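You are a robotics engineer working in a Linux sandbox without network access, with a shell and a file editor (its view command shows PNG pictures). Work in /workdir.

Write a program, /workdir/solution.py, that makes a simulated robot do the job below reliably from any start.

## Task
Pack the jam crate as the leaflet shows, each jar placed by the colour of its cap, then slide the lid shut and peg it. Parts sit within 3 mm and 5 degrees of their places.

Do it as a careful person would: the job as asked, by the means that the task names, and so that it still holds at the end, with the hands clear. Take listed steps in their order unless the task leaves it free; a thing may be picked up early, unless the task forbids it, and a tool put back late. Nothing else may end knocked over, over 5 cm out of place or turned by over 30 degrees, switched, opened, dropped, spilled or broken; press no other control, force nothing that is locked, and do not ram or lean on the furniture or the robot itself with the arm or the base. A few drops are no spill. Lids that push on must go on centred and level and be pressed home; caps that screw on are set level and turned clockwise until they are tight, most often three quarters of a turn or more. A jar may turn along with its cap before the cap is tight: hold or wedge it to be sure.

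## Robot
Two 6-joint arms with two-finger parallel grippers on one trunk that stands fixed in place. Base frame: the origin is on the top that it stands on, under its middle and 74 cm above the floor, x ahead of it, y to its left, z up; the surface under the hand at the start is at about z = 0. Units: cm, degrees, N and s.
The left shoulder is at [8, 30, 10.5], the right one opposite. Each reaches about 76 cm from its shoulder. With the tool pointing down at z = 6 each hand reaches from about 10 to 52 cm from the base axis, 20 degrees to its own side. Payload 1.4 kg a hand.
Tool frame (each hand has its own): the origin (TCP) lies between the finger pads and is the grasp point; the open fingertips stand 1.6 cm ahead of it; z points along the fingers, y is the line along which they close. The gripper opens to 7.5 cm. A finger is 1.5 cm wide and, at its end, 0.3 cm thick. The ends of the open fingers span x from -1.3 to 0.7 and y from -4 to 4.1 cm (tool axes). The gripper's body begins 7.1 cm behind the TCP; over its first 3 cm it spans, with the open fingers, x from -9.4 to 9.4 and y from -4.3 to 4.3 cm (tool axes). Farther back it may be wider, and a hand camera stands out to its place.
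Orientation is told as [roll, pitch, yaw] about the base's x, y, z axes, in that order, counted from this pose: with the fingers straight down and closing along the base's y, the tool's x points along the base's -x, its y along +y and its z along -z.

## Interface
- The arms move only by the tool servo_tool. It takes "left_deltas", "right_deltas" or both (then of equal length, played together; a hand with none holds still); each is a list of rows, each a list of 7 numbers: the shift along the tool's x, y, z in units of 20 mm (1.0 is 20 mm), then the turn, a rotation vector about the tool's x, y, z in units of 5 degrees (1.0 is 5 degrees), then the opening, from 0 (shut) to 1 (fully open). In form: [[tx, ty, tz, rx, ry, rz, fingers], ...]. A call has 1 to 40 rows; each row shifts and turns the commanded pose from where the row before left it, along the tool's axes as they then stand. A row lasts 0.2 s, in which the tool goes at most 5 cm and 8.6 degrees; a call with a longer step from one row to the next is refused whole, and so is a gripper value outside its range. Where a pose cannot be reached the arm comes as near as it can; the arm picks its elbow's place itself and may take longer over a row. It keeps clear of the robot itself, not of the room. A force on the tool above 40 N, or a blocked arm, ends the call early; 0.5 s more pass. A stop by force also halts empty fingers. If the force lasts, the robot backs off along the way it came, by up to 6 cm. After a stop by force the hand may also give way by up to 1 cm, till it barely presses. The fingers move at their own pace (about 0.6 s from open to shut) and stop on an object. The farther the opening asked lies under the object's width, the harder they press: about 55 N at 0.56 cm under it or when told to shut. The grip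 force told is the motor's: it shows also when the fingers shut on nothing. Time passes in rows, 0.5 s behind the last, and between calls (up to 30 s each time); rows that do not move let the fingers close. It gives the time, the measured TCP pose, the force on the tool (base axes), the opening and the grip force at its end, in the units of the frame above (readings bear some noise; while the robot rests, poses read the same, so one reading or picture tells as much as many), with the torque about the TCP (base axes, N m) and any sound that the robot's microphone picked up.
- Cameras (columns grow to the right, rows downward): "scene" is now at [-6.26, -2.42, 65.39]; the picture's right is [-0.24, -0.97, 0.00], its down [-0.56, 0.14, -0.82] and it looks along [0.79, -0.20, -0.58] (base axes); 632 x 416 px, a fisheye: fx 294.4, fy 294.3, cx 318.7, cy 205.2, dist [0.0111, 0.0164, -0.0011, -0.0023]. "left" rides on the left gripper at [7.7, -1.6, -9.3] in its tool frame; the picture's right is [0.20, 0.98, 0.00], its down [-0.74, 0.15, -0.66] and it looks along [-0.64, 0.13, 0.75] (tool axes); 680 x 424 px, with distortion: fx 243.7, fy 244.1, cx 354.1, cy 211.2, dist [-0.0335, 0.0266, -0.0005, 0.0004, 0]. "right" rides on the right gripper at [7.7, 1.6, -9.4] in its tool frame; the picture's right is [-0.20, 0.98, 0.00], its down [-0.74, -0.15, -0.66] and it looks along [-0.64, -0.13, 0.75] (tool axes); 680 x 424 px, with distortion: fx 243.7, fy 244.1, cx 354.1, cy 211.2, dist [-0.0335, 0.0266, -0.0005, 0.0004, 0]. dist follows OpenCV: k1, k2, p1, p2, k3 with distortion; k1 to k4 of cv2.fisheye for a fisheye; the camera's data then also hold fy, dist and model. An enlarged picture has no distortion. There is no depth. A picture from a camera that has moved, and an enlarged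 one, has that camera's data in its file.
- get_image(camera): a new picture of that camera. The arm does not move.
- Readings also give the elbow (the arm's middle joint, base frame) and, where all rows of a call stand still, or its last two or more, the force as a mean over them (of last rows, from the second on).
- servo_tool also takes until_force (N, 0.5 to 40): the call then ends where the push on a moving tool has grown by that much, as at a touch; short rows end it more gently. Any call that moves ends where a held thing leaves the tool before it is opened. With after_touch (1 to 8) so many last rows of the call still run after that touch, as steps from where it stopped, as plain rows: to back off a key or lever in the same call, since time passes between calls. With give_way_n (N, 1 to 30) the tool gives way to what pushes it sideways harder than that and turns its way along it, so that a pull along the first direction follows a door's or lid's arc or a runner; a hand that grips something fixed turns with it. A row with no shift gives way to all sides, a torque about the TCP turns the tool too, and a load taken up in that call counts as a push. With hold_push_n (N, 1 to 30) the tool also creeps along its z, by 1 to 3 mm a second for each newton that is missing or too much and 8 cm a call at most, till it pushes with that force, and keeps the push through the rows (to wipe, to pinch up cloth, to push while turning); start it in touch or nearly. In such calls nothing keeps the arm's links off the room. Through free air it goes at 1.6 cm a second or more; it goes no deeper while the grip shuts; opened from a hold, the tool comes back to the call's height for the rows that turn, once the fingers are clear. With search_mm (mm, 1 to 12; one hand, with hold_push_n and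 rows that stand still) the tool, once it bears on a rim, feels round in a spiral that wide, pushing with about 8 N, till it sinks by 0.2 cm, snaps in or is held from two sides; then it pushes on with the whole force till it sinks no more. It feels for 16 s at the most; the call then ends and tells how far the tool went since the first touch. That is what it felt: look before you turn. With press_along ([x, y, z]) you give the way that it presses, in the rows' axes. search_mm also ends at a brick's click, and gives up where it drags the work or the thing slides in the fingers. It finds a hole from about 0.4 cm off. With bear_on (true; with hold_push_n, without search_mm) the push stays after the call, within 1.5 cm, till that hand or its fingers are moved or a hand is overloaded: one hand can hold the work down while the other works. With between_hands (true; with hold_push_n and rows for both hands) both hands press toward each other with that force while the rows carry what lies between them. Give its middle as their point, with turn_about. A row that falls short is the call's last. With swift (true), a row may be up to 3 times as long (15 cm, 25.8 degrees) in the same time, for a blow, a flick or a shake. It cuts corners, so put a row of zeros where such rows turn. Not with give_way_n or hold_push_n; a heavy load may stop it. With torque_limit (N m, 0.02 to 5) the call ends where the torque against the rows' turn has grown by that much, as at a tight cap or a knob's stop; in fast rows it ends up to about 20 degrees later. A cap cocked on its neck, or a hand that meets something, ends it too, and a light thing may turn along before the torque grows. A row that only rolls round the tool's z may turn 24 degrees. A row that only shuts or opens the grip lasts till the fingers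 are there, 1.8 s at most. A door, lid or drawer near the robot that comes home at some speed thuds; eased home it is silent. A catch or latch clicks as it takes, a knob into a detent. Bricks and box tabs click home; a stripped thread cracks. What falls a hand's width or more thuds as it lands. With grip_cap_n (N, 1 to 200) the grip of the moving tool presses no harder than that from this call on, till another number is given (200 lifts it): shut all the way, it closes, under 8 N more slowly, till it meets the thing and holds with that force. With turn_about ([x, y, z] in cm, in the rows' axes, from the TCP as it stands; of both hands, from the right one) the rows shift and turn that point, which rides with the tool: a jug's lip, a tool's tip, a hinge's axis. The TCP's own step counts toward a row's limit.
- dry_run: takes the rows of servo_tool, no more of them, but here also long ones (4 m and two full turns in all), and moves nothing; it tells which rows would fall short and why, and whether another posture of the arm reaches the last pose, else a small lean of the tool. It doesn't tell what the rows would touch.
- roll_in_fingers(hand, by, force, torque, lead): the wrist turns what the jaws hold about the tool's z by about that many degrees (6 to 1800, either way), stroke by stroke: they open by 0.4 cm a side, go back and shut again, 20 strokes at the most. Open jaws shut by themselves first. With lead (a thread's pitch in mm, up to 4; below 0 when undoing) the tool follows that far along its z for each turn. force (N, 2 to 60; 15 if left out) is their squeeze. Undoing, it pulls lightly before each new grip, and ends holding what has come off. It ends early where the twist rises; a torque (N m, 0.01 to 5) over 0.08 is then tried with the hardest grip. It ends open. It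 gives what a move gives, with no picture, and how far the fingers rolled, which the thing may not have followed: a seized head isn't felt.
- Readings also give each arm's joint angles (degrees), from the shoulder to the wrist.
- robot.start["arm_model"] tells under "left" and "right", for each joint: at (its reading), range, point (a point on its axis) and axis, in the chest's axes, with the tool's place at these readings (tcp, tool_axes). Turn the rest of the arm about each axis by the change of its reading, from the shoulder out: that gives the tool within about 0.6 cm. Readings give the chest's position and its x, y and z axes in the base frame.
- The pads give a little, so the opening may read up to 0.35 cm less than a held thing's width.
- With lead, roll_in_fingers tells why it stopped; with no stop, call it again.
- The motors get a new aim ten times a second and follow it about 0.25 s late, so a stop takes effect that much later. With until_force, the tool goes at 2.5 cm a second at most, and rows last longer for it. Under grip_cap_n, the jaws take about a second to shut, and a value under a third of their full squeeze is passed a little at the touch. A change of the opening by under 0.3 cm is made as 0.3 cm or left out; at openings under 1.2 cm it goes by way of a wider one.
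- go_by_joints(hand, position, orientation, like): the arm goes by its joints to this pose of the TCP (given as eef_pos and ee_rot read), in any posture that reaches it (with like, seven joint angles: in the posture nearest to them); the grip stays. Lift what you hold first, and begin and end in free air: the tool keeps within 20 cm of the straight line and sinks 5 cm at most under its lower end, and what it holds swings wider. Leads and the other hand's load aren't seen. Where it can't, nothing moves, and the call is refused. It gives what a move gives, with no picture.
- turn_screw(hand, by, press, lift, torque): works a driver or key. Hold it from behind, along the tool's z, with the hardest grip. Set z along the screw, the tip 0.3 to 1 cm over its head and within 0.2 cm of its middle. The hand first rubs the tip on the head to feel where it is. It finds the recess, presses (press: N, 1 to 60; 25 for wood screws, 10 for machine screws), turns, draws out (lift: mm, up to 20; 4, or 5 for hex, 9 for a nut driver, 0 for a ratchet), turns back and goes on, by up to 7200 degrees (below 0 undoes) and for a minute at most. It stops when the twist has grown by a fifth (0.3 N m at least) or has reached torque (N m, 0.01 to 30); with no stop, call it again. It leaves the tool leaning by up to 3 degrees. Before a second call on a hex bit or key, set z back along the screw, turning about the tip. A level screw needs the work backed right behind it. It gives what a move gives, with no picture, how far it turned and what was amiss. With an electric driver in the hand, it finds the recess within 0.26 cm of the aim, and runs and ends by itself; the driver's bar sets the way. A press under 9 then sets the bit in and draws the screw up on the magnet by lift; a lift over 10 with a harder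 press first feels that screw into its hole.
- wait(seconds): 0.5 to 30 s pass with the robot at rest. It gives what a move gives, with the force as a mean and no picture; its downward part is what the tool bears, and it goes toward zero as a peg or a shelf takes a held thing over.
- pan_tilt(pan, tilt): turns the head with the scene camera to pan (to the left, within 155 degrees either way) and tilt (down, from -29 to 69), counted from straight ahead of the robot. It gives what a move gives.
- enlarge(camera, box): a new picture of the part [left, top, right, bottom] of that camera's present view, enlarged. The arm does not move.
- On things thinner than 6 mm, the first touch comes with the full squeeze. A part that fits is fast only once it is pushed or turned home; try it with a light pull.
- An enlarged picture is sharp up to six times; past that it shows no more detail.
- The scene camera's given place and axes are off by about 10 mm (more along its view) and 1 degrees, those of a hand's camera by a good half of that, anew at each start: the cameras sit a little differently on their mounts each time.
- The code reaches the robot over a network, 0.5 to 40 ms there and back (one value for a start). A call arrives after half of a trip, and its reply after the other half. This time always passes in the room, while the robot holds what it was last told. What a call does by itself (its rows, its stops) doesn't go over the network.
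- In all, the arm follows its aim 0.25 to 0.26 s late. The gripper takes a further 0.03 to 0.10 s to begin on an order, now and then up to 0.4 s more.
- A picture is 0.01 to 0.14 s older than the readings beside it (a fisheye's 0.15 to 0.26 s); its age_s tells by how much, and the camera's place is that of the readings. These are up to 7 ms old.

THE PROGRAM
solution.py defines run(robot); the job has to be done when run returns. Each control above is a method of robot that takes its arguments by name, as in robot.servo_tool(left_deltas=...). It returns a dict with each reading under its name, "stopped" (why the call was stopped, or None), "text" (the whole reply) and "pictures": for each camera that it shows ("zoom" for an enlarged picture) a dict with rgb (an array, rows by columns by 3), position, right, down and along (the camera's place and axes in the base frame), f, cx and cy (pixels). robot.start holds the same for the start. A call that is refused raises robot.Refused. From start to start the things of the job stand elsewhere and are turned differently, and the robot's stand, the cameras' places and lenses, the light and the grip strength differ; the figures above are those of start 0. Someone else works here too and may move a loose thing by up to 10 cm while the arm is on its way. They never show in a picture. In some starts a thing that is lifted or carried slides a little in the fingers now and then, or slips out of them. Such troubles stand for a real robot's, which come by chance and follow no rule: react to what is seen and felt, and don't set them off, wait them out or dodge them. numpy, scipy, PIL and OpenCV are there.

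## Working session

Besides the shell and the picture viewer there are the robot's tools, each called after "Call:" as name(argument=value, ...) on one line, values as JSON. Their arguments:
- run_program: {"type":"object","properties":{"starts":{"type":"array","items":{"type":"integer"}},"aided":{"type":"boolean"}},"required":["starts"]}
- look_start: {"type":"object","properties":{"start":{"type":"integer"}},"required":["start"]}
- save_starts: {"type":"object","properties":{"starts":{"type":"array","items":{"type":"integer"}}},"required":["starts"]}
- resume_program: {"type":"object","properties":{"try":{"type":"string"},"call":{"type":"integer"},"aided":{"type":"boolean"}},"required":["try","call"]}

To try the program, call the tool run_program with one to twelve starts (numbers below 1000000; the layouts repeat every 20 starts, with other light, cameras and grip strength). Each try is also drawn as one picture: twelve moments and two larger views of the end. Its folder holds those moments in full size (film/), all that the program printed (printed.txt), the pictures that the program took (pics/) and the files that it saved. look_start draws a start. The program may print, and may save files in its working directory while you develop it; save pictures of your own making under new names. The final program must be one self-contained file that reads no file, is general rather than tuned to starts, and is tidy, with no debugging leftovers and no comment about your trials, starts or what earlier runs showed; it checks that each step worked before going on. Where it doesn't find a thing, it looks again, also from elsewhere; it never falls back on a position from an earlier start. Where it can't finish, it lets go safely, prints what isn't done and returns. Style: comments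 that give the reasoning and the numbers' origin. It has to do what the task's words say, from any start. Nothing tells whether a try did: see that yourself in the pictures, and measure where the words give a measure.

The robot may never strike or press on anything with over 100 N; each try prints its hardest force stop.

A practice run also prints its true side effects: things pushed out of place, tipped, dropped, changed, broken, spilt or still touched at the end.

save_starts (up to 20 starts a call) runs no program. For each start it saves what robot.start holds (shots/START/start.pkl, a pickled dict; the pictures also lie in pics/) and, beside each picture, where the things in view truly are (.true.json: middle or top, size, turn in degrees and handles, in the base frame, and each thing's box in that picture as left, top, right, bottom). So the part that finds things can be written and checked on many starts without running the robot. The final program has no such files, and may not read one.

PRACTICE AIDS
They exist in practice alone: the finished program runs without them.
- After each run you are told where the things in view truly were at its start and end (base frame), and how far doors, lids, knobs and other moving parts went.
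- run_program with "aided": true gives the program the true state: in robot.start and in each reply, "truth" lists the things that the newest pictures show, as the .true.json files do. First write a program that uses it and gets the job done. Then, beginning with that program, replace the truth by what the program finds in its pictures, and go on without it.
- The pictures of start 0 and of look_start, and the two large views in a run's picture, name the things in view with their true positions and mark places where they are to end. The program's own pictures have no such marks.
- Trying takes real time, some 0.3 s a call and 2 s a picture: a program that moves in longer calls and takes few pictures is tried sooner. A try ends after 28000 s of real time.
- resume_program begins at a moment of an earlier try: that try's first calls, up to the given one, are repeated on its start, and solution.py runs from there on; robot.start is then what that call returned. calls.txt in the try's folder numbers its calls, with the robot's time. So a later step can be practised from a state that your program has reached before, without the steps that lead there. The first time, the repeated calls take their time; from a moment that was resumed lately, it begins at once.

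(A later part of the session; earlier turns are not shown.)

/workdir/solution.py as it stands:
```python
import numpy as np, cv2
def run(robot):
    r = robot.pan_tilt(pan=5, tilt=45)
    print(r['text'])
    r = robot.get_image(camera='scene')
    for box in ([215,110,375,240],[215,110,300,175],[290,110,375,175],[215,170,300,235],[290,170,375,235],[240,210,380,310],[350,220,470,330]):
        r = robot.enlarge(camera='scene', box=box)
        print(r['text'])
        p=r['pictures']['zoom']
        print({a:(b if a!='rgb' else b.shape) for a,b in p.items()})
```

Call:
run_program(starts=[0], aided=true)

```text
start 0: the program ran to its end; ended at 2 s after 9 calls; force stops 0; side effects: none; picture: runs/002_start0/film.png
truly, at the start (base frame, cm): jam crate middle [37.3, 1.9, 4.5], turned -94.0 degrees; long divider middle [44.0, -25.0, 3.0], turned -90.0 degrees; short divider middle [38.5, -18.2, 3.0], turned -90.0 degrees; short divider middle [38.5, -31.8, 3.0], turned -90.0 degrees; strawberry jam jar middle [31.2, 21.9, 3.8], turned -123.0 degrees; quince jam jar middle [39.7, 31.0, 3.8], turned -109.0 degrees; plum jam jar middle [22.4, 21.7, 3.8], turned -95.0 degrees; gooseberry jam jar middle [40.0, 22.2, 3.8], turned -81.0 degrees; apricot jam jar middle [22.1, 30.5, 3.8], turned -67.0 degrees; blueberry jam jar middle [30.9, 30.7, 3.8], turned -53.0 degrees; sliding lid middle [28.0, -22.8, 3.0], turned -90.0 degrees; lid peg middle [27.5, -35.8, 2.3], turned -90.0 degrees; green tray middle [33.5, -25.0, 1.1], turned -90.0 degrees; green tray middle [31.1, 26.3, 0.8], turned -88.0 degrees; yellow t-shirt middle [43.7, 53.6, 3.4], its own corners (two of the hem, then the upper outer ends) [[43.7, 46.7, 0.2], [43.7, 52.4,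 0.1], [53.0, 56.5, 0.1], [35.5, 47.7, 0.5]], the middle of its top edge [44.2, 62.7, 0.2], 21% lying open; jam crate leaflet middle [59.2, 8.4, 13.3], turned -88.0 degrees
truly, at the end (base frame, cm): jam crate middle [37.3, 1.9, 4.5], turned -94.0 degrees; long divider middle [44.0, -25.0, 3.0], turned -90.0 degrees; short divider middle [38.5, -18.2, 3.0], turned -90.0 degrees; short divider middle [38.5, -31.8, 3.0], turned -90.0 degrees; strawberry jam jar middle [31.2, 21.9, 3.8], turned -123.0 degrees; quince jam jar middle [39.7, 31.0, 3.8], turned -109.0 degrees; plum jam jar middle [22.4, 21.7, 3.8], turned -95.0 degrees; gooseberry jam jar middle [40.0, 22.2, 3.8], turned -81.0 degrees; apricot jam jar middle [22.1, 30.5, 3.8], turned -67.0 degrees; blueberry jam jar middle [30.9, 30.7, 3.8], turned -53.0 degrees; sliding lid middle [28.0, -22.8, 3.0], turned -90.0 degrees; lid peg middle [27.5, -35.8, 2.3], turned -90.0 degrees; green tray middle [33.5, -25.0, 1.1], turned -90.0 degrees; green tray middle [31.1, 26.3, 0.8], turned -88.0 degrees; yellow t-shirt middle [43.7, 53.6, 3.4], its own corners (two of the hem, then the upper outer ends) [[43.7, 46.7, 0.2], [43.7, 52.4, 0.1], [53.0, 56.5, 0.1], [35.5, 47.7, 0.5]], the middle of its top edge [44.2, 62.7, 0.2], 21% lying open; jam crate leaflet middle [59.2, 8.4, 13.3], turned -88.0 degrees
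ef_pos: [39.72, -29.49, 11.89]
right_ee_rot: [0.4, 1.8, -0.1]
right_force: [0.5, 0.5, 0.0]
right_wrist_torque: [0.04, 0.01, -0.01]
right_finger_gap: 7.49
right_finger_force: 0.1
right_joint angles: [0.6, 26.4, 0.0, 73.7, 81.8, 89.5, 0.7]
right_elbow: [19.67, -29.91, 34.21]
chest position: [0.01, -0.01, 10.5]
chest axes: [[1.0, 0.0, 0.0], [0.0, 1.0, 0.0], [0.0, 0.0, 1.0]]
head pan, tilt: [4.9, 45.1]
3.70 times; it has an f, cx and cy of its own
{'position': array([-6.84,  0.78, 63.72]), 'right': array([ 0.0856, -0.9963,  0.    ]), 'down': array([-0.7053, -0.0606, -0.7063]), 'along': array([ 0.7037,  0.0604, -0.7079]), 'f': 1089.0, 'cx': 413.9, 'cy': 438.7, 'age_s': 0.227, 'rgb': (632, 632, 3)}
6.79 times; it has an f, cx and cy of its own
{'position': array([-6.84,  0.78, 63.72]), 'right': array([ 0.0856, -0.9963,  0.    ]), 'down': array([-0.7054, -0.0606, -0.7063]), 'along': array([ 0.7037,  0.0604, -0.708 ]), 'f': 1998.0, 'cx': 759.5, 'cy': 768.0, 'age_s': 0.234, 'rgb': (632, 632, 3)}
7.12 times; it has an f, cx and cy of its own
{'position': array([-6.84,  0.78, 63.72]), 'right': array([ 0.0856, -0.9963,  0.    ]), 'down': array([-0.7054, -0.0606, -0.7063]), 'along': array([ 0.7037,  0.0604, -0.708 ]), 'f': 2095.7, 'cx': 212.3, 'cy': 778.8, 'age_s': 0.24, 'rgb': (632, 632, 3)}
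7.03 times; it has an f, cx and cy of its own
{'position': array([-6.84,  0.78, 63.72]), 'right': array([ 0.0856, -0.9963,  0.    ]), 'down': array([-0.7054, -0.0606, -0.7062]), 'along': array([ 0.7037,  0.0605, -0.708 ]), 'f': 2071.1, 'cx': 763.2, 'cy': 335.7, 'age_s': 0.223, 'rgb': (632, 632, 3)}
7.34 times; it has an f, cx and cy of its own
{'position': array([-6.84,  0.78, 63.72]), 'right': array([ 0.0856, -0.9963,  0.    ]), 'down': array([-0.7054, -0.0606, -0.7062]), 'along': array([ 0.7037,  0.0605, -0.708 ]), 'f': 2159.7, 'cx': 212.1, 'cy': 336.1, 'age_s': 0.22, 'rgb': (632, 632, 3)}
4.24 times; it has an f, cx and cy of its own
{'position': array([-6.84,  0.78, 63.72]), 'right': array([ 0.0856, -0.9963,  0.    ]), 'down': array([-0.7054, -0.0606, -0.7062]), 'along': array([ 0.7037,  0.0605, -0.708 ]), 'f': 1249.6, 'cx': 356.6, 'cy': 68.0, 'age_s': 0.236, 'rgb': (632, 632, 3)}
4.35 times; it has an f, cx and cy of its own
{'position': array([-6.84,  0.78, 63.72]), 'right': array([ 0.0856, -0.9963,  0.    ]), 'down': array([-0.7054, -0.0606, -0.7062]), 'along': array([ 0.7037,  0.0605, -0.708 ]), 'f': 1281.3, 'cx': -137.0, 'cy': -33.7, 'age_s': 0.243, 'rgb': (632, 632, 3)}
```

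```bash
cd /workdir; ls -R runs/002_start0 | head -50; cat runs/002_start0/calls.txt
```

```text
runs/002_start0:
calls.txt
film
film.png
pics
printed.txt
solution.py

runs/002_start0/film:
00_0s.png
01_0s.png
02_0s.png
03_1s.png
04_1s.png
05_1s.png
06_1s.png
07_1s.png
08_1s.png
09_2s.png
10_2s.png
11_2s.png

runs/002_start0/pics:
000_left.json
000_left.png
000_right.json
000_right.png
000_scene.json
000_scene.png
002_scene.json
002_scene.png
003_zoom.json
003_zoom.png
004_zoom.json
004_zoom.png
005_zoom.json
005_zoom.png
006_zoom.json
006_zoom.png
007_zoom.json
007_zoom.png
008_zoom.json
008_zoom.png
009_zoom.json
009_zoom.png
1 1.3 s pan_tilt
2 1.3 s get_image
3 1.3 s enlarge
4 1.4 s enlarge
5 1.4 s enlarge
6 1.5 s enlarge
7 1.5 s enlarge
8 1.6 s enlarge
9 1.6 s enlarge
```

View /workdir/runs/002_start0/pics/003_zoom.png

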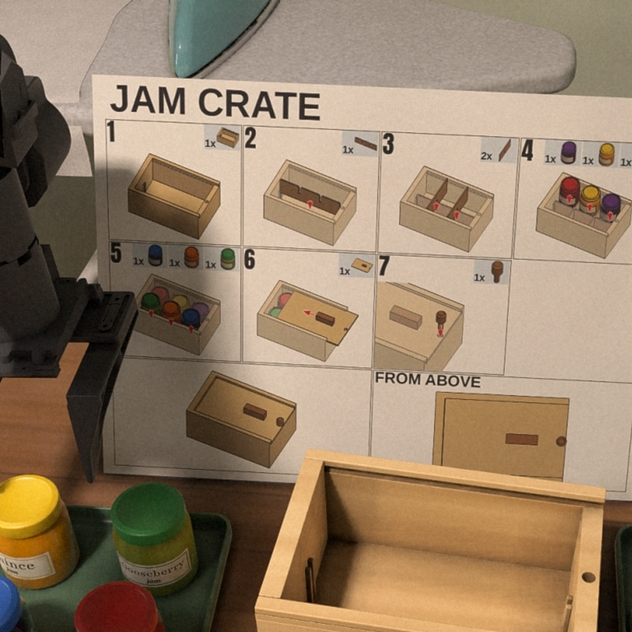

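```bash
cd /workdir; python3 -c "
import cv2, numpy as np
ims=[cv2.imread(f'runs/002_start0/pics/00{i}_zoom.png') for i in range(4,10)]
cv2.imwrite('m.png',np.vstack([np.hstack(ims[:2]),np.hstack(ims[2:4])]))
cv2.imwrite('m2.png',np.hstack(ims[4:]))
"
```

```text
(no output)
```

View /workdir/m.png

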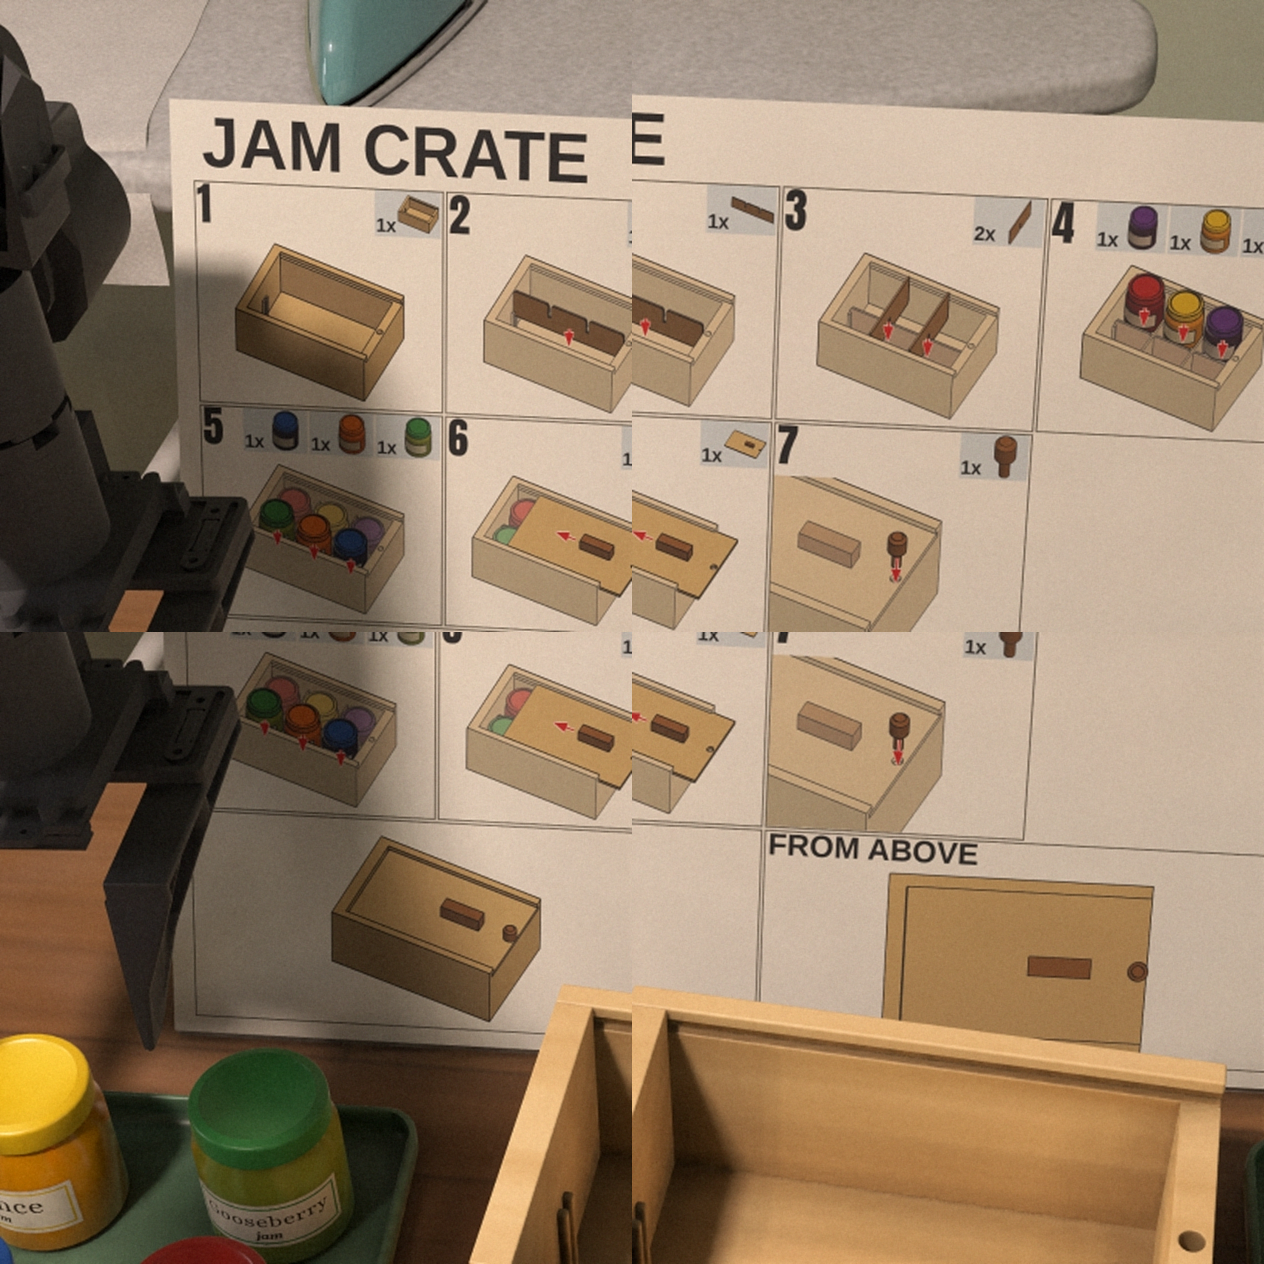

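View /workdir/m2.png

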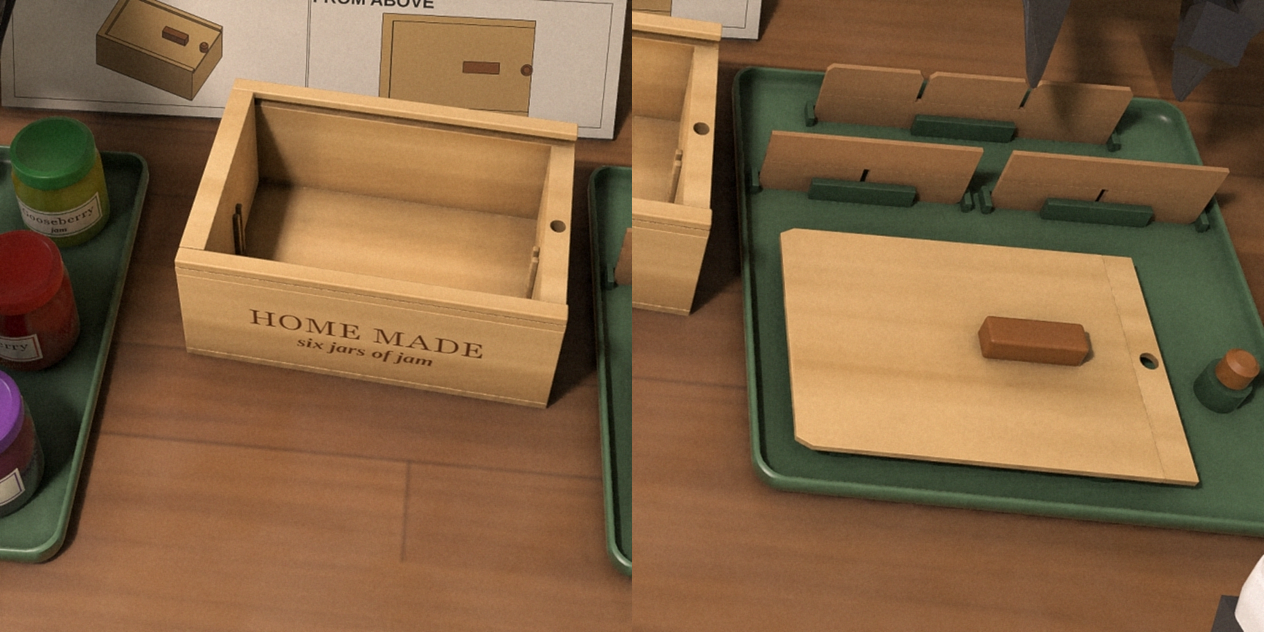

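```bash
cd /workdir; cat > /workdir/tl.py <<'EOF'
import json, cv2, numpy as np
def load(path):
    c=json.load(open(path[:-4]+'.json'))
    for k in ('position','right','down','along'): c[k]=np.array(c[k],float)
    c['rgb']=cv2.imread(path)[:,:,::-1].copy()
    return c
def proj(c,P):
    P=np.atleast_2d(P)-c['position']
    X=np.stack([P@c['right'],P@c['down'],P@c['along']],-1)
    K=np.array([[c['f'],0,c['cx']],[0,c.get('fy',c['f']),c['cy']],[0,0,1]])
    if c.get('model')=='fisheye':
        return cv2.fisheye.projectPoints(X[None],np.zeros(3),np.zeros(3),K,np.array(c['dist'],float))[0].reshape(-1,2)
    return cv2.projectPoints(X,np.zeros(3),np.zeros(3),K,np.array(c.get('dist',[0]*5),float))[0].reshape(-1,2)
def truth(path):
    return json.load(open(path[:-4]+'.true.json'))['things']
EOF
python3 -c "
from tl import *
out=[]
for i in range(20):
    p=f'shots/{i}/pics/000_scene.png'
    c=load(p); t=[t for t in truth(p) if 'leaflet' in t['name']][0]
    a=np.radians(t['yaw']); ex=np.array([np.cos(a),np.sin(a),0]); ey=np.array([-np.sin(a),np.cos(a),0])
    o=np.array(t['centre']); o[2]=0; o=o-9.65*ey
    up=ey*np.sin(np.radians(27))+np.array([0,0,np.cos(np.radians(27))])
    u,v=np.meshgrid(np.linspace(-22,22,308),np.linspace(30,6,168))
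    P=o+u[...,None]*ex+v[...,None]*up
    q=proj(c,P.reshape(-1,3)).reshape(168,308,2).astype(np.float32)
    out.append(cv2.remap(c['rgb'],q,None,cv2.INTER_CUBIC)[:,:,::-1])
cv2.imwrite('m.png',np.vstack([np.hstack(out[k:k+4]) for k in range(0,20,4)]))
out=[]
for i in [4,8,12,14,15,16,18,19]:
    p=f'shots/{i}/pics/000_scene.png'
    c=load(p); q=proj(c,[28,0,0])[0].astype(int)
    im=cv2.copyMakeBorder(c['rgb'],200,200,200,200,cv2.BORDER_CONSTANT)
    out.append(im[q[1]+200-130:q[1]+200+130,q[0]+200-200:q[0]+200+200,::-1])
out.append(out[0]*0)
cv2.imwrite('m2.png',np.vstack([np.hstack(out[k:k+3]) for k in range(0,9,3)]))
"
```

```text
(no output)
```

View /workdir/m.png

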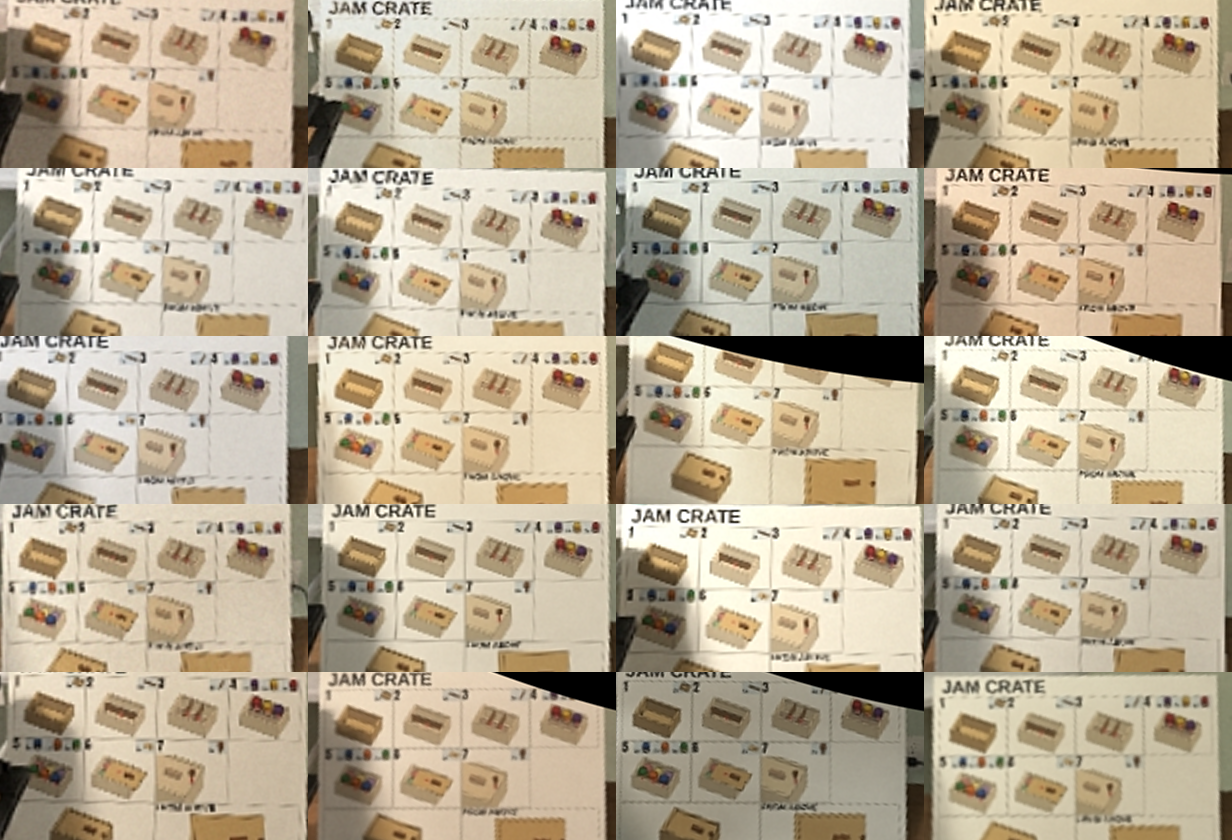

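View /workdir/m2.png

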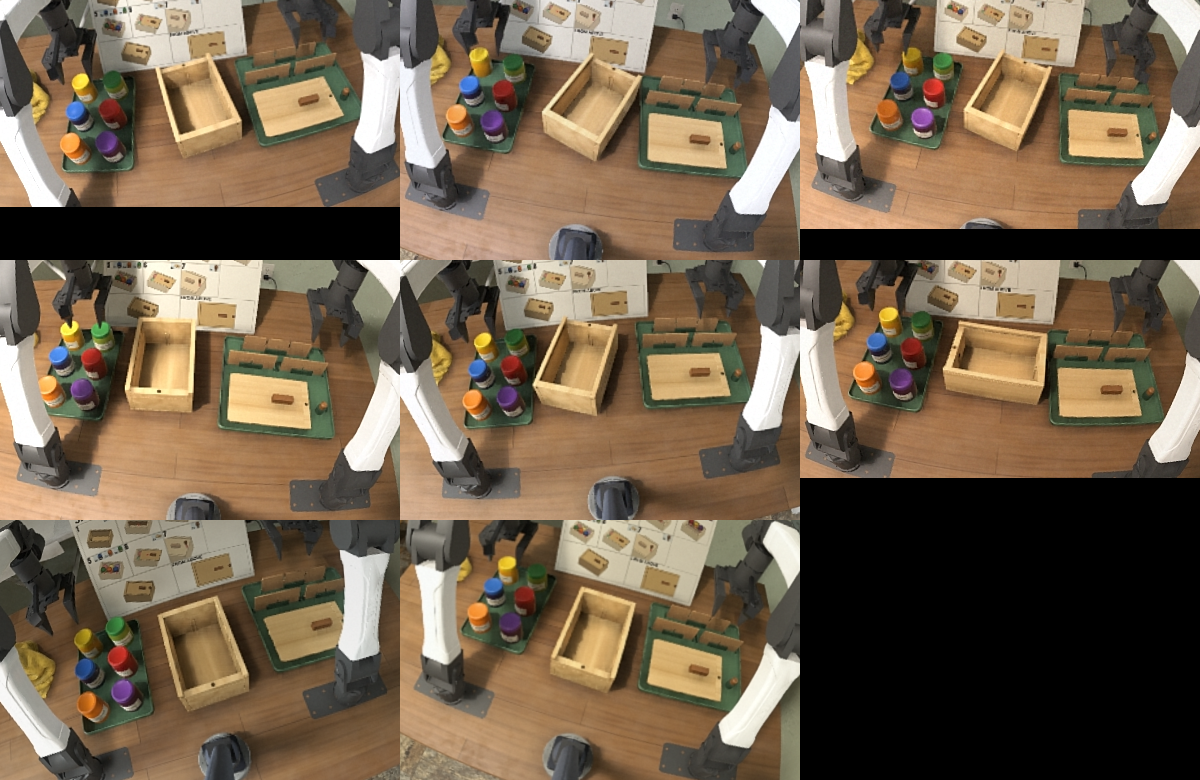

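```bash
cd /workdir
cat > exp_base.py <<'EOF'
import numpy as np, cv2, pickle
from scipy.spatial.transform import Rotation as Rot
R0=np.diag([-1.,1,-1])
def ori(roll=0,pitch=0,yaw=0): return Rot.from_euler('xyz',[roll,pitch,yaw],degrees=True).as_matrix()@R0
def rpy(R): return Rot.from_matrix(R@R0).as_euler('xyz',degrees=True)
np.set_printoptions(precision=2,suppress=True,linewidth=200)
class Arm:
    def __init__(s,robot,side):
        s.robot=robot; s.side=side; s.r=robot.start
        s.p,s.R=s.meas(); s.g=1.0
    def meas(s): return np.array(s.r[s.side+'_eef_pos'],float),ori(*s.r[s.side+'_ee_rot'])
    def rows(s,p,R,g,step=2.5,rstep=6,hold=0):
        p=np.array(p,float)
        rv=Rot.from_matrix(s.R.T@R).as_rotvec()
        n=max(1,int(np.ceil(max(np.linalg.norm(p-s.p)/step,np.degrees(np.linalg.norm(rv))/rstep))))
        out=[]; Rc=s.R.copy(); d=(p-s.p)/n; dR=Rot.from_rotvec(rv/n).as_matrix()
        for i in range(n):
            out.append([*(Rc.T@d/2),*(np.degrees(rv/n)/5),g]); Rc=Rc@dR
        out+=[[0,0,0,0,0,0,g]]*hold
        return [[float(x) for x in r] for r in out]
    def go(s,p,R=None,g=None,step=2.5,rstep=6,hold=0,quiet=False,**kw):
        R=s.R if R is None else R; g=s.g if g is None else g
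        rows=s.rows(p,R,g,step,rstep,hold)
        for k in range(0,len(rows),40):
            s.r=s.robot.servo_tool(**{s.side+'_deltas':rows[k:k+40]},**kw)
        s.p=np.array(p,float); s.R=R; s.g=g
        m,M=s.meas()
        if not quiet: print(s.side,'t',s.r['time'],'cmd',s.p,rpy(R),'err',m-s.p,np.degrees(Rot.from_matrix(M@R.T).as_rotvec()),'F',s.r[s.side+'_force'],s.r['stopped'],list(s.r.get('pictures',{})))
        return s.r
EOF
cat exp_base.py > solution.py; cat >> solution.py <<'EOF'
def run(robot):
    a=Arm(robot,'right')
    r=a.go(a.p+[0,0,8]); print(r['text']); print(r.keys())
    a.go(a.p,hold=3)
    a.go(a.p,hold=3)
    a.go([34,-20,20],ori())
    a.go(a.p,hold=3)
    for i in range(8): a.go(a.p+[0.1,0,0])
    for i in range(8): a.go(a.p+[-0.1,0,0])
    for i in range(6): a.go(a.p+[0,0.1,0])
    for i in range(6): a.go(a.p+[0,-0.1,0])
    for i in range(8): a.go(a.p+[0,0,-0.1])
    for i in range(8): a.go(a.p+[0,0,0.1])
    for i in range(4): a.go(a.p,ori(yaw=0.5*i+.5))
    for i in range(4): a.go(a.p,ori(yaw=2,pitch=0.5*i+.5))
    for i in range(4): a.go(a.p,ori(yaw=2,pitch=2,roll=0.5*i+.5))
    a.go([37,2,20],ori())
    robot.get_image(camera='right')
    robot.get_image(camera='scene')
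EOF
```

```text
(no output)
```

Call:
run_program(starts=[0])

```text
start 0: the program ran to its end; ended at 49 s after 64 calls; force stops 0; side effects: none; picture: runs/003_start0/film.png
truly, at the start (base frame, cm): jam crate middle [37.3, 1.9, 4.5], turned -94.0 degrees; long divider middle [44.0, -25.0, 3.0], turned -90.0 degrees; short divider middle [38.5, -18.2, 3.0], turned -90.0 degrees; short divider middle [38.5, -31.8, 3.0], turned -90.0 degrees; strawberry jam jar middle [31.2, 21.9, 3.8], turned -123.0 degrees; quince jam jar middle [39.7, 31.0, 3.8], turned -109.0 degrees; plum jam jar middle [22.4, 21.7, 3.8], turned -95.0 degrees; gooseberry jam jar middle [40.0, 22.2, 3.8], turned -81.0 degrees; apricot jam jar middle [22.1, 30.5, 3.8], turned -67.0 degrees; blueberry jam jar middle [30.9, 30.7, 3.8], turned -53.0 degrees; sliding lid middle [28.0, -22.8, 3.0], turned -90.0 degrees; lid peg middle [27.5, -35.8, 2.3], turned -90.0 degrees; green tray middle [33.5, -25.0, 1.1], turned -90.0 degrees; green tray middle [31.1, 26.3, 0.8], turned -88.0 degrees; yellow t-shirt middle [43.7, 53.6, 3.4], its own corners (two of the hem, then the upper outer ends) [[43.7, 46.7, 0.2], [43.7, 52.4, 0.1], [53.0, 56.5, 0.1], [35.5, 47.7, 0.5]], the middle of its top edge [44.2, 62.7, 0.2], 21% lying open; jam crate leaflet middle [59.2, 8.4, 13.3], turned -88.0 degrees
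truly, at the end (base frame, cm): jam crate middle [37.3, 1.9, 4.5], turned -94.0 degrees; long divider middle [44.0, -25.0, 3.0], turned -90.0 degrees; short divider middle [38.5, -18.2, 3.0], turned -90.0 degrees; short divider middle [38.5, -31.8, 3.0], turned -90.0 degrees; strawberry jam jar middle [31.2, 21.9, 3.8], turned -123.0 degrees; quince jam jar middle [39.7, 31.0, 3.8], turned -109.0 degrees; plum jam jar middle [22.4, 21.7, 3.8], turned -95.0 degrees; gooseberry jam jar middle [40.0, 22.2, 3.8], turned -81.0 degrees; apricot jam jar middle [22.1, 30.5, 3.8], turned -67.0 degrees; blueberry jam jar middle [30.9, 30.7, 3.8], turned -53.0 degrees; sliding lid middle [28.0, -22.8, 3.0], turned -90.0 degrees; lid peg middle [27.5, -35.8, 2.3], turned -90.0 degrees; green tray middle [31.1, 26.3, 0.8], turned -88.0 degrees; green tray middle [33.5, -25.0, 1.1], turned -90.0 degrees; yellow t-shirt middle [43.7, 53.6, 3.4], its own corners (two of the hem, then the upper outer ends) [[43.7, 46.7, 0.2], [43.7, 52.4, 0.1], [53.0, 56.5, 0.1], [35.5, 47.7, 0.5]], the middle of its top edge [44.2, 62.7, 0.2], 21% lying open; jam crate leaflet middle [59.2, 8.4, 13.3], turned -88.0 degrees
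0.1] F [3.4, 1.3, 2.4] None []
right t 33.8 cmd [ 34.  -20.   19.3] [0. 0. 0.] err [-0.04  0.23 -5.64] [ 0.3  0.5 -0.1] F [2.4, 1.8, 1.2] None []
right t 34.6 cmd [ 34.  -20.   19.4] [0. 0. 0.] err [-0.06  0.22 -5.73] [ 0.3  0.5 -0.1] F [4.6, 1.7, 1.9] None []
right t 35.3 cmd [ 34.  -20.   19.5] [0. 0. 0.] err [-0.07  0.21 -5.82] [ 0.3  0.5 -0.1] F [4.3, 2.2, 0.8] None []
right t 36.0 cmd [ 34.  -20.   19.6] [0. 0. 0.] err [-0.1   0.24 -5.91] [ 0.2  0.6 -0.1] F [0.2, 0.9, -1.8] None []
right t 36.8 cmd [ 34.  -20.   19.7] [0. 0. 0.] err [-0.15  0.22 -5.99] [ 0.2  0.7 -0.1] F [-0.7, 1.1, -3.1] None []
right t 37.5 cmd [ 34.  -20.   19.8] [0. 0. 0.] err [-0.18  0.18 -6.05] [ 0.2  0.8 -0.1] F [-1.4, 0.9, -2.9] None []
right t 38.2 cmd [ 34.  -20.   19.9] [0. 0. 0.] err [-0.12  0.19 -6.  ] [ 0.2  0.6 -0.1] F [-2.1, -0.1, -3.1] None []
right t 39.0 cmd [ 34. -20.  20.] [0. 0. 0.] err [-0.15  0.21 -6.01] [ 0.2  0.7 -0.1] F [-5.0, -1.1, -4.5] None []
right t 39.7 cmd [ 34. -20.  20.] [0.  0.  0.5] err [-0.1   0.16 -6.  ] [ 0.1  0.5 -0.4] F [0.3, 0.3, -1.9] None []
right t 40.5 cmd [ 34. -20.  20.] [0. 0. 1.] err [-0.11  0.13 -5.83] [ 0.09  0.5  -0.6 ] F [-1.6, -0.1, -3.0] None []
right t 41.2 cmd [ 34. -20.  20.] [0.  0.  1.5] err [-0.11  0.13 -5.83] [ 0.09  0.5  -0.5 ] F [-0.5, -0.3, -2.2] None []
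right t 41.9 cmd [ 34. -20.  20.] [0. 0. 2.] err [-0.11  0.12 -5.83] [ 0.08  0.5  -0.5 ] F [-1.8, -0.5, -2.0] None []
right t 42.7 cmd [ 34. -20.  20.] [0.  0.5 2. ] err [-0.16  0.05 -5.71] [ 0.1  0.1 -0.4] F [-3.3, -0.6, -2.1] None []
right t 43.4 cmd [ 34. -20.  20.] [-0.  1.  2.] err [-0.15  0.05 -5.71] [ 0.11 -0.4  -0.4 ] F [-3.9, -0.5, -1.8] None []
right t 44.1 cmd [ 34. -20.  20.] [0.  1.5 2. ] err [-0.11  0.05 -5.51] [ 0.23 -0.79 -0.3 ] F [-5.2, -0.4, -1.9] None []
right t 44.9 cmd [ 34. -20.  20.] [0. 2. 2.] err [-0.11  0.05 -5.55] [-0.09 -0.3  -0.3 ] F [-8.5, -1.3, -4.7] None []
right t 45.6 cmd [ 34. -20.  20.] [0.5 2.  2. ] err [-0.09  0.06 -5.53] [-0.29 -0.31 -0.39] F [-4.6, -1.0, -2.5] None []
right t 46.4 cmd [ 34. -20.  20.] [1. 2. 2.] err [-0.08  0.07 -5.53] [-0.49 -0.32  0.02] F [-3.7, 0.8, -2.0] None []
right t 47.1 cmd [ 34. -20.  20.] [1.5 2.  2. ] err [-0.06  0.05 -5.51] [-0.3  -0.11 -0.09] F [-2.5, 0.1, -0.5] None []
right t 47.8 cmd [ 34. -20.  20.] [2. 2. 2.] err [-0.06  0.04 -5.51] [-0.8  -0.13 -0.07] F [-1.9, 0.3, -1.8] None []
right t 49.4 cmd [37.  2. 20.] [0. 0. 0.] err [ -1.5  -10.96  -5.45] [1.59 0.72 1.09] F [-6.6, -6.7, -4.0] None []
```

```bash
cd /workdir; d=$(ls -d runs/* | tail -1); cat $d/printed.txt | sed 's/right t//'; ls $d/pics | head -20
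```

```text
 1.0 cmd [ 39.72 -29.49  19.89] [ 0.4  1.8 -0.1] err [-0.14  0.   -5.33] [-0.  -0.3 -0. ] F [-6.8, -0.3, -4.1] None []
time: 1.0
left_eef_pos: [39.7, 29.51, 11.2]
left_ee_rot: [-0.5, 0.9, 0.0]
left_force: [-0.3, -0.9, -1.3]
left_wrist_torque: [-0.02, -0.02, 0.01]
left_finger_gap: 7.49
left_finger_force: 0.1
left_joint angles: [0.5, 25.3, 0.0, 76.7, 78.9, 89.5, 0.5]
left_elbow: [19.31, 29.92, 34.4]
right_eef_pos: [39.58, -29.49, 14.56]
right_ee_rot: [0.4, 1.5, -0.1]
right_force: [-6.8, -0.3, -4.1]
right_wrist_torque: [0.03, -0.02, -0.02]
right_finger_gap: 7.49
right_finger_force: 0.0
right_joint angles: [0.5, 26.4, 0.0, 67.5, 87.6, 89.5, 0.7]
right_elbow: [19.69, -29.89, 34.09]
right hand out of reach, approached as far as the arm can: row 2 (row 2: joint 4 at its end (1 is at the shoulder); short by 1.5 cm and 0.0 degrees)
right joints allow a turn about the tool's z of: [120.0, -120.0]
chest position: [0.01, -0.01, 10.5]
chest axes: [[1.0, 0.0, 0.0], [0.0, 1.0, 0.0], [0.0, 0.0, 1.0]]
head pan, tilt: [-13.9, 35.2]
dict_keys(['stopped', 'text', 'time', 'left_eef_pos', 'left_ee_rot', 'left_force', 'left_wrist_torque', 'left_finger_gap', 'left_finger_force', 'left_joint angles', 'left_elbow', 'right_eef_pos', 'right_ee_rot', 'right_force', 'right_wrist_torque', 'right_finger_gap', 'right_finger_force', 'right_joint angles', 'right_elbow', 'right hand out of reach, approached as far as the arm can', "right joints allow a turn about the tool's z of", 'chest position', 'chest axes', 'head pan, tilt', 'pictures'])
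 2.3 cmd [ 39.72 -29.49  19.89] [ 0.4  1.8 -0.1] err [-0.13  0.   -5.32] [-0.  -0.4 -0. ] F [-5.7, 0.3, -3.5] None []
 3.6 cmd [ 39.72 -29.49  19.89] [ 0.4  1.8 -0.1] err [-0.12  0.   -5.32] [-0.  -0.4 -0. ] F [-5.1, 1.1, -3.3] None []
 5.2 cmd [ 34. -20.  20.] [0. 0. 0.] err [ 0.04  0.05 -5.65] [0.3 0.4 0.3] F [7.9, 1.6, 3.8] None []
 6.5 cmd [ 34. -20.  20.] [0. 0. 0.] err [ 0.01  0.05 -5.68] [0.3 0.5 0.3] F [4.8, 0.4, 0.9] None []
 7.2 cmd [ 34.1 -20.   20. ] [0. 0. 0.] err [-0.09  0.04 -5.68] [0.3 0.5 0.3] F [1.1, 0.2, 0.0] None []
 8.0 cmd [ 34.2 -20.   20. ] [0. 0. 0.] err [-0.18  0.02 -5.68] [0.3 0.6 0.3] F [-0.8, -0.9, -0.4] None []
 8.7 cmd [ 34.3 -20.   20. ] [0. 0. 0.] err [-0.28  0.03 -5.68] [0.3 0.6 0.3] F [-2.2, -1.0, -2.5] None []
 9.4 cmd [ 34.4 -20.   20. ] [0. 0. 0.] err [-0.37  0.03 -5.67] [0.3 0.5 0.3] F [-2.5, -0.9, -1.3] None []
 10.2 cmd [ 34.5 -20.   20. ] [0. 0. 0.] err [-0.38  0.07 -5.59] [0.3 0.3 0.3] F [-2.9, -0.6, -2.6] None []
 10.9 cmd [ 34.6 -20.   20. ] [0. 0. 0.] err [-0.31  0.02 -5.46] [ 0.4 -0.1  0.2] F [-5.7, -1.8, -3.1] None []
 11.7 cmd [ 34.7 -20.   20. ] [0. 0. 0.] err [-0.4   0.05 -5.46] [ 0.4 -0.1  0.2] F [-3.1, -2.1, -2.7] None []
 12.4 cmd [ 34.8 -20.   20. ] [0. 0. 0.] err [-0.25  0.1  -5.41] [ 0.5 -0.3  0.2] F [-5.1, -2.2, -3.5] None []
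 13.1 cmd [ 34.7 -20.   20. ] [0. 0. 0.] err [-0.14  0.12 -5.4 ] [ 0.5 -0.3  0.2] F [-1.2, -1.5, -1.2] None []
 13.9 cmd [ 34.6 -20.   20. ] [0. 0. 0.] err [-0.05  0.15 -5.4 ] [ 0.5 -0.3  0.3] F [-0.5, -0.3, -0.8] None []
 14.6 cmd [ 34.5 -20.   20. ] [0. 0. 0.] err [ 0.04  0.2  -5.4 ] [ 0.5 -0.4  0.3] F [2.1, 0.8, 1.7] None []
 15.3 cmd [ 34.4 -20.   20. ] [0. 0. 0.] err [ 0.05  0.14 -5.52] [ 0.4 -0.1  0.3] F [3.7, 0.9, 1.5] None []
 16.2 cmd [ 34.3 -20.   20. ] [0. 0. 0.] err [ 0.01  0.1  -5.64] [0.3 0.3 0.3] F [1.2, 0.9, 0.5] None []
 16.9 cmd [ 34.2 -20.   20. ] [0. 0. 0.] err [ 0.09  0.13 -5.64] [0.3 0.3 0.3] F [4.7, 0.5, 2.0] None []
 17.6 cmd [ 34.1 -20.   20. ] [0. 0. 0.] err [ 0.    0.07 -5.7 ] [0.3 0.4 0.3] F [4.6, 1.3, 1.8] None []
 18.4 cmd [ 34. -20.  20.] [0. 0. 0.] err [ 0.02  0.05 -5.64] [0.3 0.4 0.3] F [4.7, 0.9, 2.1] None []
 19.1 cmd [ 34.  -19.9  20. ] [0. 0. 0.] err [ 0.   -0.03 -5.64] [0.3 0.4 0.3] F [3.9, 0.3, 1.4] None []
 19.9 cmd [ 34.  -19.8  20. ] [0. 0. 0.] err [-0.04 -0.03 -5.62] [0.3 0.4 0.3] F [3.1, 0.6, 2.2] None []
 20.6 cmd [ 34.  -19.7  20. ] [0. 0. 0.] err [-0.05 -0.09 -5.62] [0.3 0.4 0.3] F [3.8, 0.2, 1.2] None []
 21.3 cmd [ 34.  -19.6  20. ] [0. 0. 0.] err [-0.1  -0.06 -5.65] [0.3 0.4 0.3] F [-0.4, -1.3, -1.4] None []
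 22.1 cmd [ 34.  -19.5  20. ] [0. 0. 0.] err [-0.1  -0.14 -5.64] [0.3 0.4 0.3] F [1.9, -0.9, -0.4] None []
 22.8 cmd [ 34.  -19.4  20. ] [0. 0. 0.] err [-0.13 -0.09 -5.64] [0.3 0.4 0.3] F [0.6, -0.5, -0.5] None []
 23.5 cmd [ 34.  -19.5  20. ] [0. 0. 0.] err [-0.13 -0.01 -5.64] [0.3 0.4 0.3] F [1.1, -1.0, -0.4] None []
 24.3 cmd [ 34.  -19.6  20. ] [0. 0. 0.] err [-0.1   0.07 -5.64] [0.3 0.3 0.3] F [3.6, 1.0, 0.8] None []
 25.0 cmd [ 34.  -19.7  20. ] [0. 0. 0.] err [-0.1   0.15 -5.64] [0.3 0.4 0.2] F [1.6, 0.6, -0.8] None []
 25.7 cmd [ 34.  -19.8  20. ] [0. 0. 0.] err [-0.09  0.2  -5.63] [0.3 0.4 0.2] F [3.5, 0.4, 1.6] None []
 26.5 cmd [ 34.  -19.9  20. ] [0. 0. 0.] err [-0.06  0.25 -5.65] [0.3 0.4 0.1] F [3.5, 0.8, 1.9] None []
 27.2 cmd [ 34. -20.  20.] [0. 0. 0.] err [-0.07  0.32 -5.65] [0.3 0.4 0.1] F [3.1, 2.0, 1.8] None []
 27.9 cmd [ 34.  -20.   19.9] [0. 0. 0.] err [-0.09  0.35 -5.63] [ 0.3  0.4 -0. ] F [3.7, 2.3, 2.1] None []
 28.7 cmd [ 34.  -20.   19.8] [0. 0. 0.] err [-0.08  0.32 -5.54] [ 0.3  0.5 -0. ] F [2.2, 2.7, 1.0] None []
 29.4 cmd [ 34.  -20.   19.7] [0. 0. 0.] err [-0.08  0.3  -5.59] [ 0.3  0.4 -0. ] F [6.6, 2.7, 4.0] None []
 30.1 cmd [ 34.  -20.   19.6] [0. 0. 0.] err [-0.07  0.26 -5.59] [ 0.3  0.4 -0. ] F [3.5, 1.4, 2.5] None []
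 30.9 cmd [ 34.  -20.   19.5] [0. 0. 0.] err [-0.08  0.25 -5.59] [ 0.3  0.5 -0.1] F [3.6, 1.3, 2.2] None []
 31.6 cmd [ 34.  -20.   19.4] [0. 0. 0.] err [-0.06  0.25 -5.55] [ 0.3  0.5 -0.1] F [3.5, 1.9, 1.9] None []
 32.4 cmd [ 34.  -20.   19.3] [0. 0. 0.] err [-0.05  0.25 -5.54] [ 0.3  0.4 -0.1] F [3.2, 2.0, 2.0] None []
 33.1 cmd [ 34.  -20.   19.2] [0. 0. 0.] err [-0.03  0.24 -5.55] [ 0.3  0.5 -0.1] F [3.4, 1.3, 2.4] None []
 33.8 cmd [ 34.  -20.   19.3] [0. 0. 0.] err [-0.04  0.23 -5.64] [ 0.3  0.5 -0.1] F [2.4, 1.8, 1.2] None []
 34.6 cmd [ 34.  -20.   19.4] [0. 0. 0.] err [-0.06  0.22 -5.73] [ 0.3  0.5 -0.1] F [4.6, 1.7, 1.9] None []
 35.3 cmd [ 34.  -20.   19.5] [0. 0. 0.] err [-0.07  0.21 -5.82] [ 0.3  0.5 -0.1] F [4.3, 2.2, 0.8] None []
 36.0 cmd [ 34.  -20.   19.6] [0. 0. 0.] err [-0.1   0.24 -5.91] [ 0.2  0.6 -0.1] F [0.2, 0.9, -1.8] None []
 36.8 cmd [ 34.  -20.   19.7] [0. 0. 0.] err [-0.15  0.22 -5.99] [ 0.2  0.7 -0.1] F [-0.7, 1.1, -3.1] None []
 37.5 cmd [ 34.  -20.   19.8] [0. 0. 0.] err [-0.18  0.18 -6.05] [ 0.2  0.8 -0.1] F [-1.4, 0.9, -2.9] None []
 38.2 cmd [ 34.  -20.   19.9] [0. 0. 0.] err [-0.12  0.19 -6.  ] [ 0.2  0.6 -0.1] F [-2.1, -0.1, -3.1] None []
 39.0 cmd [ 34. -20.  20.] [0. 0. 0.] err [-0.15  0.21 -6.01] [ 0.2  0.7 -0.1] F [-5.0, -1.1, -4.5] None []
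 39.7 cmd [ 34. -20.  20.] [0.  0.  0.5] err [-0.1   0.16 -6.  ] [ 0.1  0.5 -0.4] F [0.3, 0.3, -1.9] None []
 40.5 cmd [ 34. -20.  20.] [0. 0. 1.] err [-0.11  0.13 -5.83] [ 0.09  0.5  -0.6 ] F [-1.6, -0.1, -3.0] None []
 41.2 cmd [ 34. -20.  20.] [0.  0.  1.5] err [-0.11  0.13 -5.83] [ 0.09  0.5  -0.5 ] F [-0.5, -0.3, -2.2] None []
 41.9 cmd [ 34. -20.  20.] [0. 0. 2.] err [-0.11  0.12 -5.83] [ 0.08  0.5  -0.5 ] F [-1.8, -0.5, -2.0] None []
 42.7 cmd [ 34. -20.  20.] [0.  0.5 2. ] err [-0.16  0.05 -5.71] [ 0.1  0.1 -0.4] F [-3.3, -0.6, -2.1] None []
 43.4 cmd [ 34. -20.  20.] [-0.  1.  2.] err [-0.15  0.05 -5.71] [ 0.11 -0.4  -0.4 ] F [-3.9, -0.5, -1.8] None []
 44.1 cmd [ 34. -20.  20.] [0.  1.5 2. ] err [-0.11  0.05 -5.51] [ 0.23 -0.79 -0.3 ] F [-5.2, -0.4, -1.9] None []
 44.9 cmd [ 34. -20.  20.] [0. 2. 2.] err [-0.11  0.05 -5.55] [-0.09 -0.3  -0.3 ] F [-8.5, -1.3, -4.7] None []
 45.6 cmd [ 34. -20.  20.] [0.5 2.  2. ] err [-0.09  0.06 -5.53] [-0.29 -0.31 -0.39] F [-4.6, -1.0, -2.5] None []
 46.4 cmd [ 34. -20.  20.] [1. 2. 2.] err [-0.08  0.07 -5.53] [-0.49 -0.32  0.02] F [-3.7, 0.8, -2.0] None []
 47.1 cmd [ 34. -20.  20.] [1.5 2.  2. ] err [-0.06  0.05 -5.51] [-0.3  -0.11 -0.09] F [-2.5, 0.1, -0.5] None []
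 47.8 cmd [ 34. -20.  20.] [2. 2. 2.] err [-0.06  0.04 -5.51] [-0.8  -0.13 -0.07] F [-1.9, 0.3, -1.8] None []
 49.4 cmd [37.  2. 20.] [0. 0. 0.] err [ -1.5  -10.96  -5.45] [1.59 0.72 1.09] F [-6.6, -6.7, -4.0] None []
000_left.json
000_left.png
000_right.json
000_right.png
000_scene.json
000_scene.png
072_right.json
072_right.png
073_scene.json
073_scene.png
```

```bash
cd /workdir; cat > kin.py <<'EOF'
import numpy as np, pickle
from scipy.spatial.transform import Rotation as Rot
from exp_base import ori, rpy
def rotm(a,th):
    K=np.array([[0,-a[2],a[1]],[a[2],0,-a[0]],[-a[1],a[0],0]]); return np.eye(3)+np.sin(th)*K+(1-np.cos(th))*K@K
class Kin:
    def __init__(s,start,side):
        m=start['arm_model'][side]; k=[i for i in range(7) if np.linalg.norm(m['axis'][i])>.5]; s.k=k
        c=np.array(start['chest position'])
        s.at=np.radians(np.array(m['at'])[k]); s.rng=np.radians(np.array(m['range'])[k])
        s.pt=np.array(m['point'])[k]+c; s.ax=np.array(m['axis'])[k]; s.ax/=np.linalg.norm(s.ax,axis=1)[:,None]
        s.tcp=np.array(m['tcp'])+c; s.R=np.array(m['tool_axes']).T
    def fk(s,q,jac=False):
        R=np.eye(3); t=np.zeros(3); A=[];P=[]
        for i in range(6):
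            A.append(R@s.ax[i]); P.append(R@s.pt[i]+t)
            Ri=rotm(s.ax[i],q[i]-s.at[i]); t=t+R@(s.pt[i]-Ri@s.pt[i]); R=R@Ri
        p=R@s.tcp+t
        if jac:
            A=np.array(A);P=np.array(P)
            return p,R@s.R,np.vstack([np.cross(A,p-P).T,A.T])
        return p,R@s.R
    def ik(s,p,R,q=None):
        q=s.at.copy() if q is None else q.copy()
        for i in range(60):
            a,A,J=s.fk(q,True); e=np.r_[p-a,Rot.from_matrix(R@A.T).as_rotvec()*20]; J[3:]*=20
            if np.linalg.norm(e)<1e-3: return q,True
            d=np.linalg.solve(J.T@J+1e-1*np.eye(6),J.T@e); q+=d*min(1,.4/np.abs(d).max())
        return q,False
    def margin(s,q): return np.degrees(np.minimum(q-s.rng[:,0],s.rng[:,1]-q))
if __name__=='__main__':
    st=pickle.load(open('shots/0/start.pkl','rb')); k=Kin(st,'right')
    print('max z by radius (cols) and outward lean (rows)'); rs=[12,16,20,24,28,32,36,40,44,48,52]; print('   ',rs)
    for lean in [0,5,10,15,20,25,30,40]:
        row=[]
        for r in rs:
            best=-1;q=None
            for z in np.arange(3,45,.5):
                q,ok=k.ik(np.array([6+r,-30,z]),ori(pitch=-lean),q)
                if ok and k.margin(q).min()>0: best=z
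                if not ok:q=None
            row.append(float(best))
        print(lean,row)
EOF
python3 kin.py
```

```text
max z by radius (cols) and outward lean (rows)
    [12, 16, 20, 24, 28, 32, 36, 40, 44, 48, 52]
0 [15.5, 17.0, 17.5, 17.5, 17.0, 16.0, 14.0, 11.0, 6.5, -1.0, -1.0]
5 [17.0, 18.5, 19.5, 19.5, 19.5, 18.5, 16.5, 14.0, 10.5, 4.0, -1.0]
10 [18.0, 20.0, 21.0, 21.5, 21.5, 20.5, 19.5, 17.0, 14.0, 8.5, -1.0]
15 [19.5, 21.5, 23.0, 23.5, 23.5, 23.0, 22.0, 20.0, 17.0, 12.5, 5.0]
20 [21.0, 23.0, 24.5, 25.5, 26.0, 25.5, 24.5, 22.5, 20.0, 16.0, 10.0]
25 [22.5, 25.0, 26.5, 27.5, 28.0, 28.0, 27.0, 25.5, 23.0, 19.5, 14.0]
30 [24.0, 27.0, 29.0, 30.0, 30.5, 30.5, 29.5, 28.0, 26.0, 22.5, 17.5]
40 [28.5, 31.5, 33.5, 34.5, 35.0, 35.0, 34.5, 33.0, 31.0, 28.0, 24.0]
```

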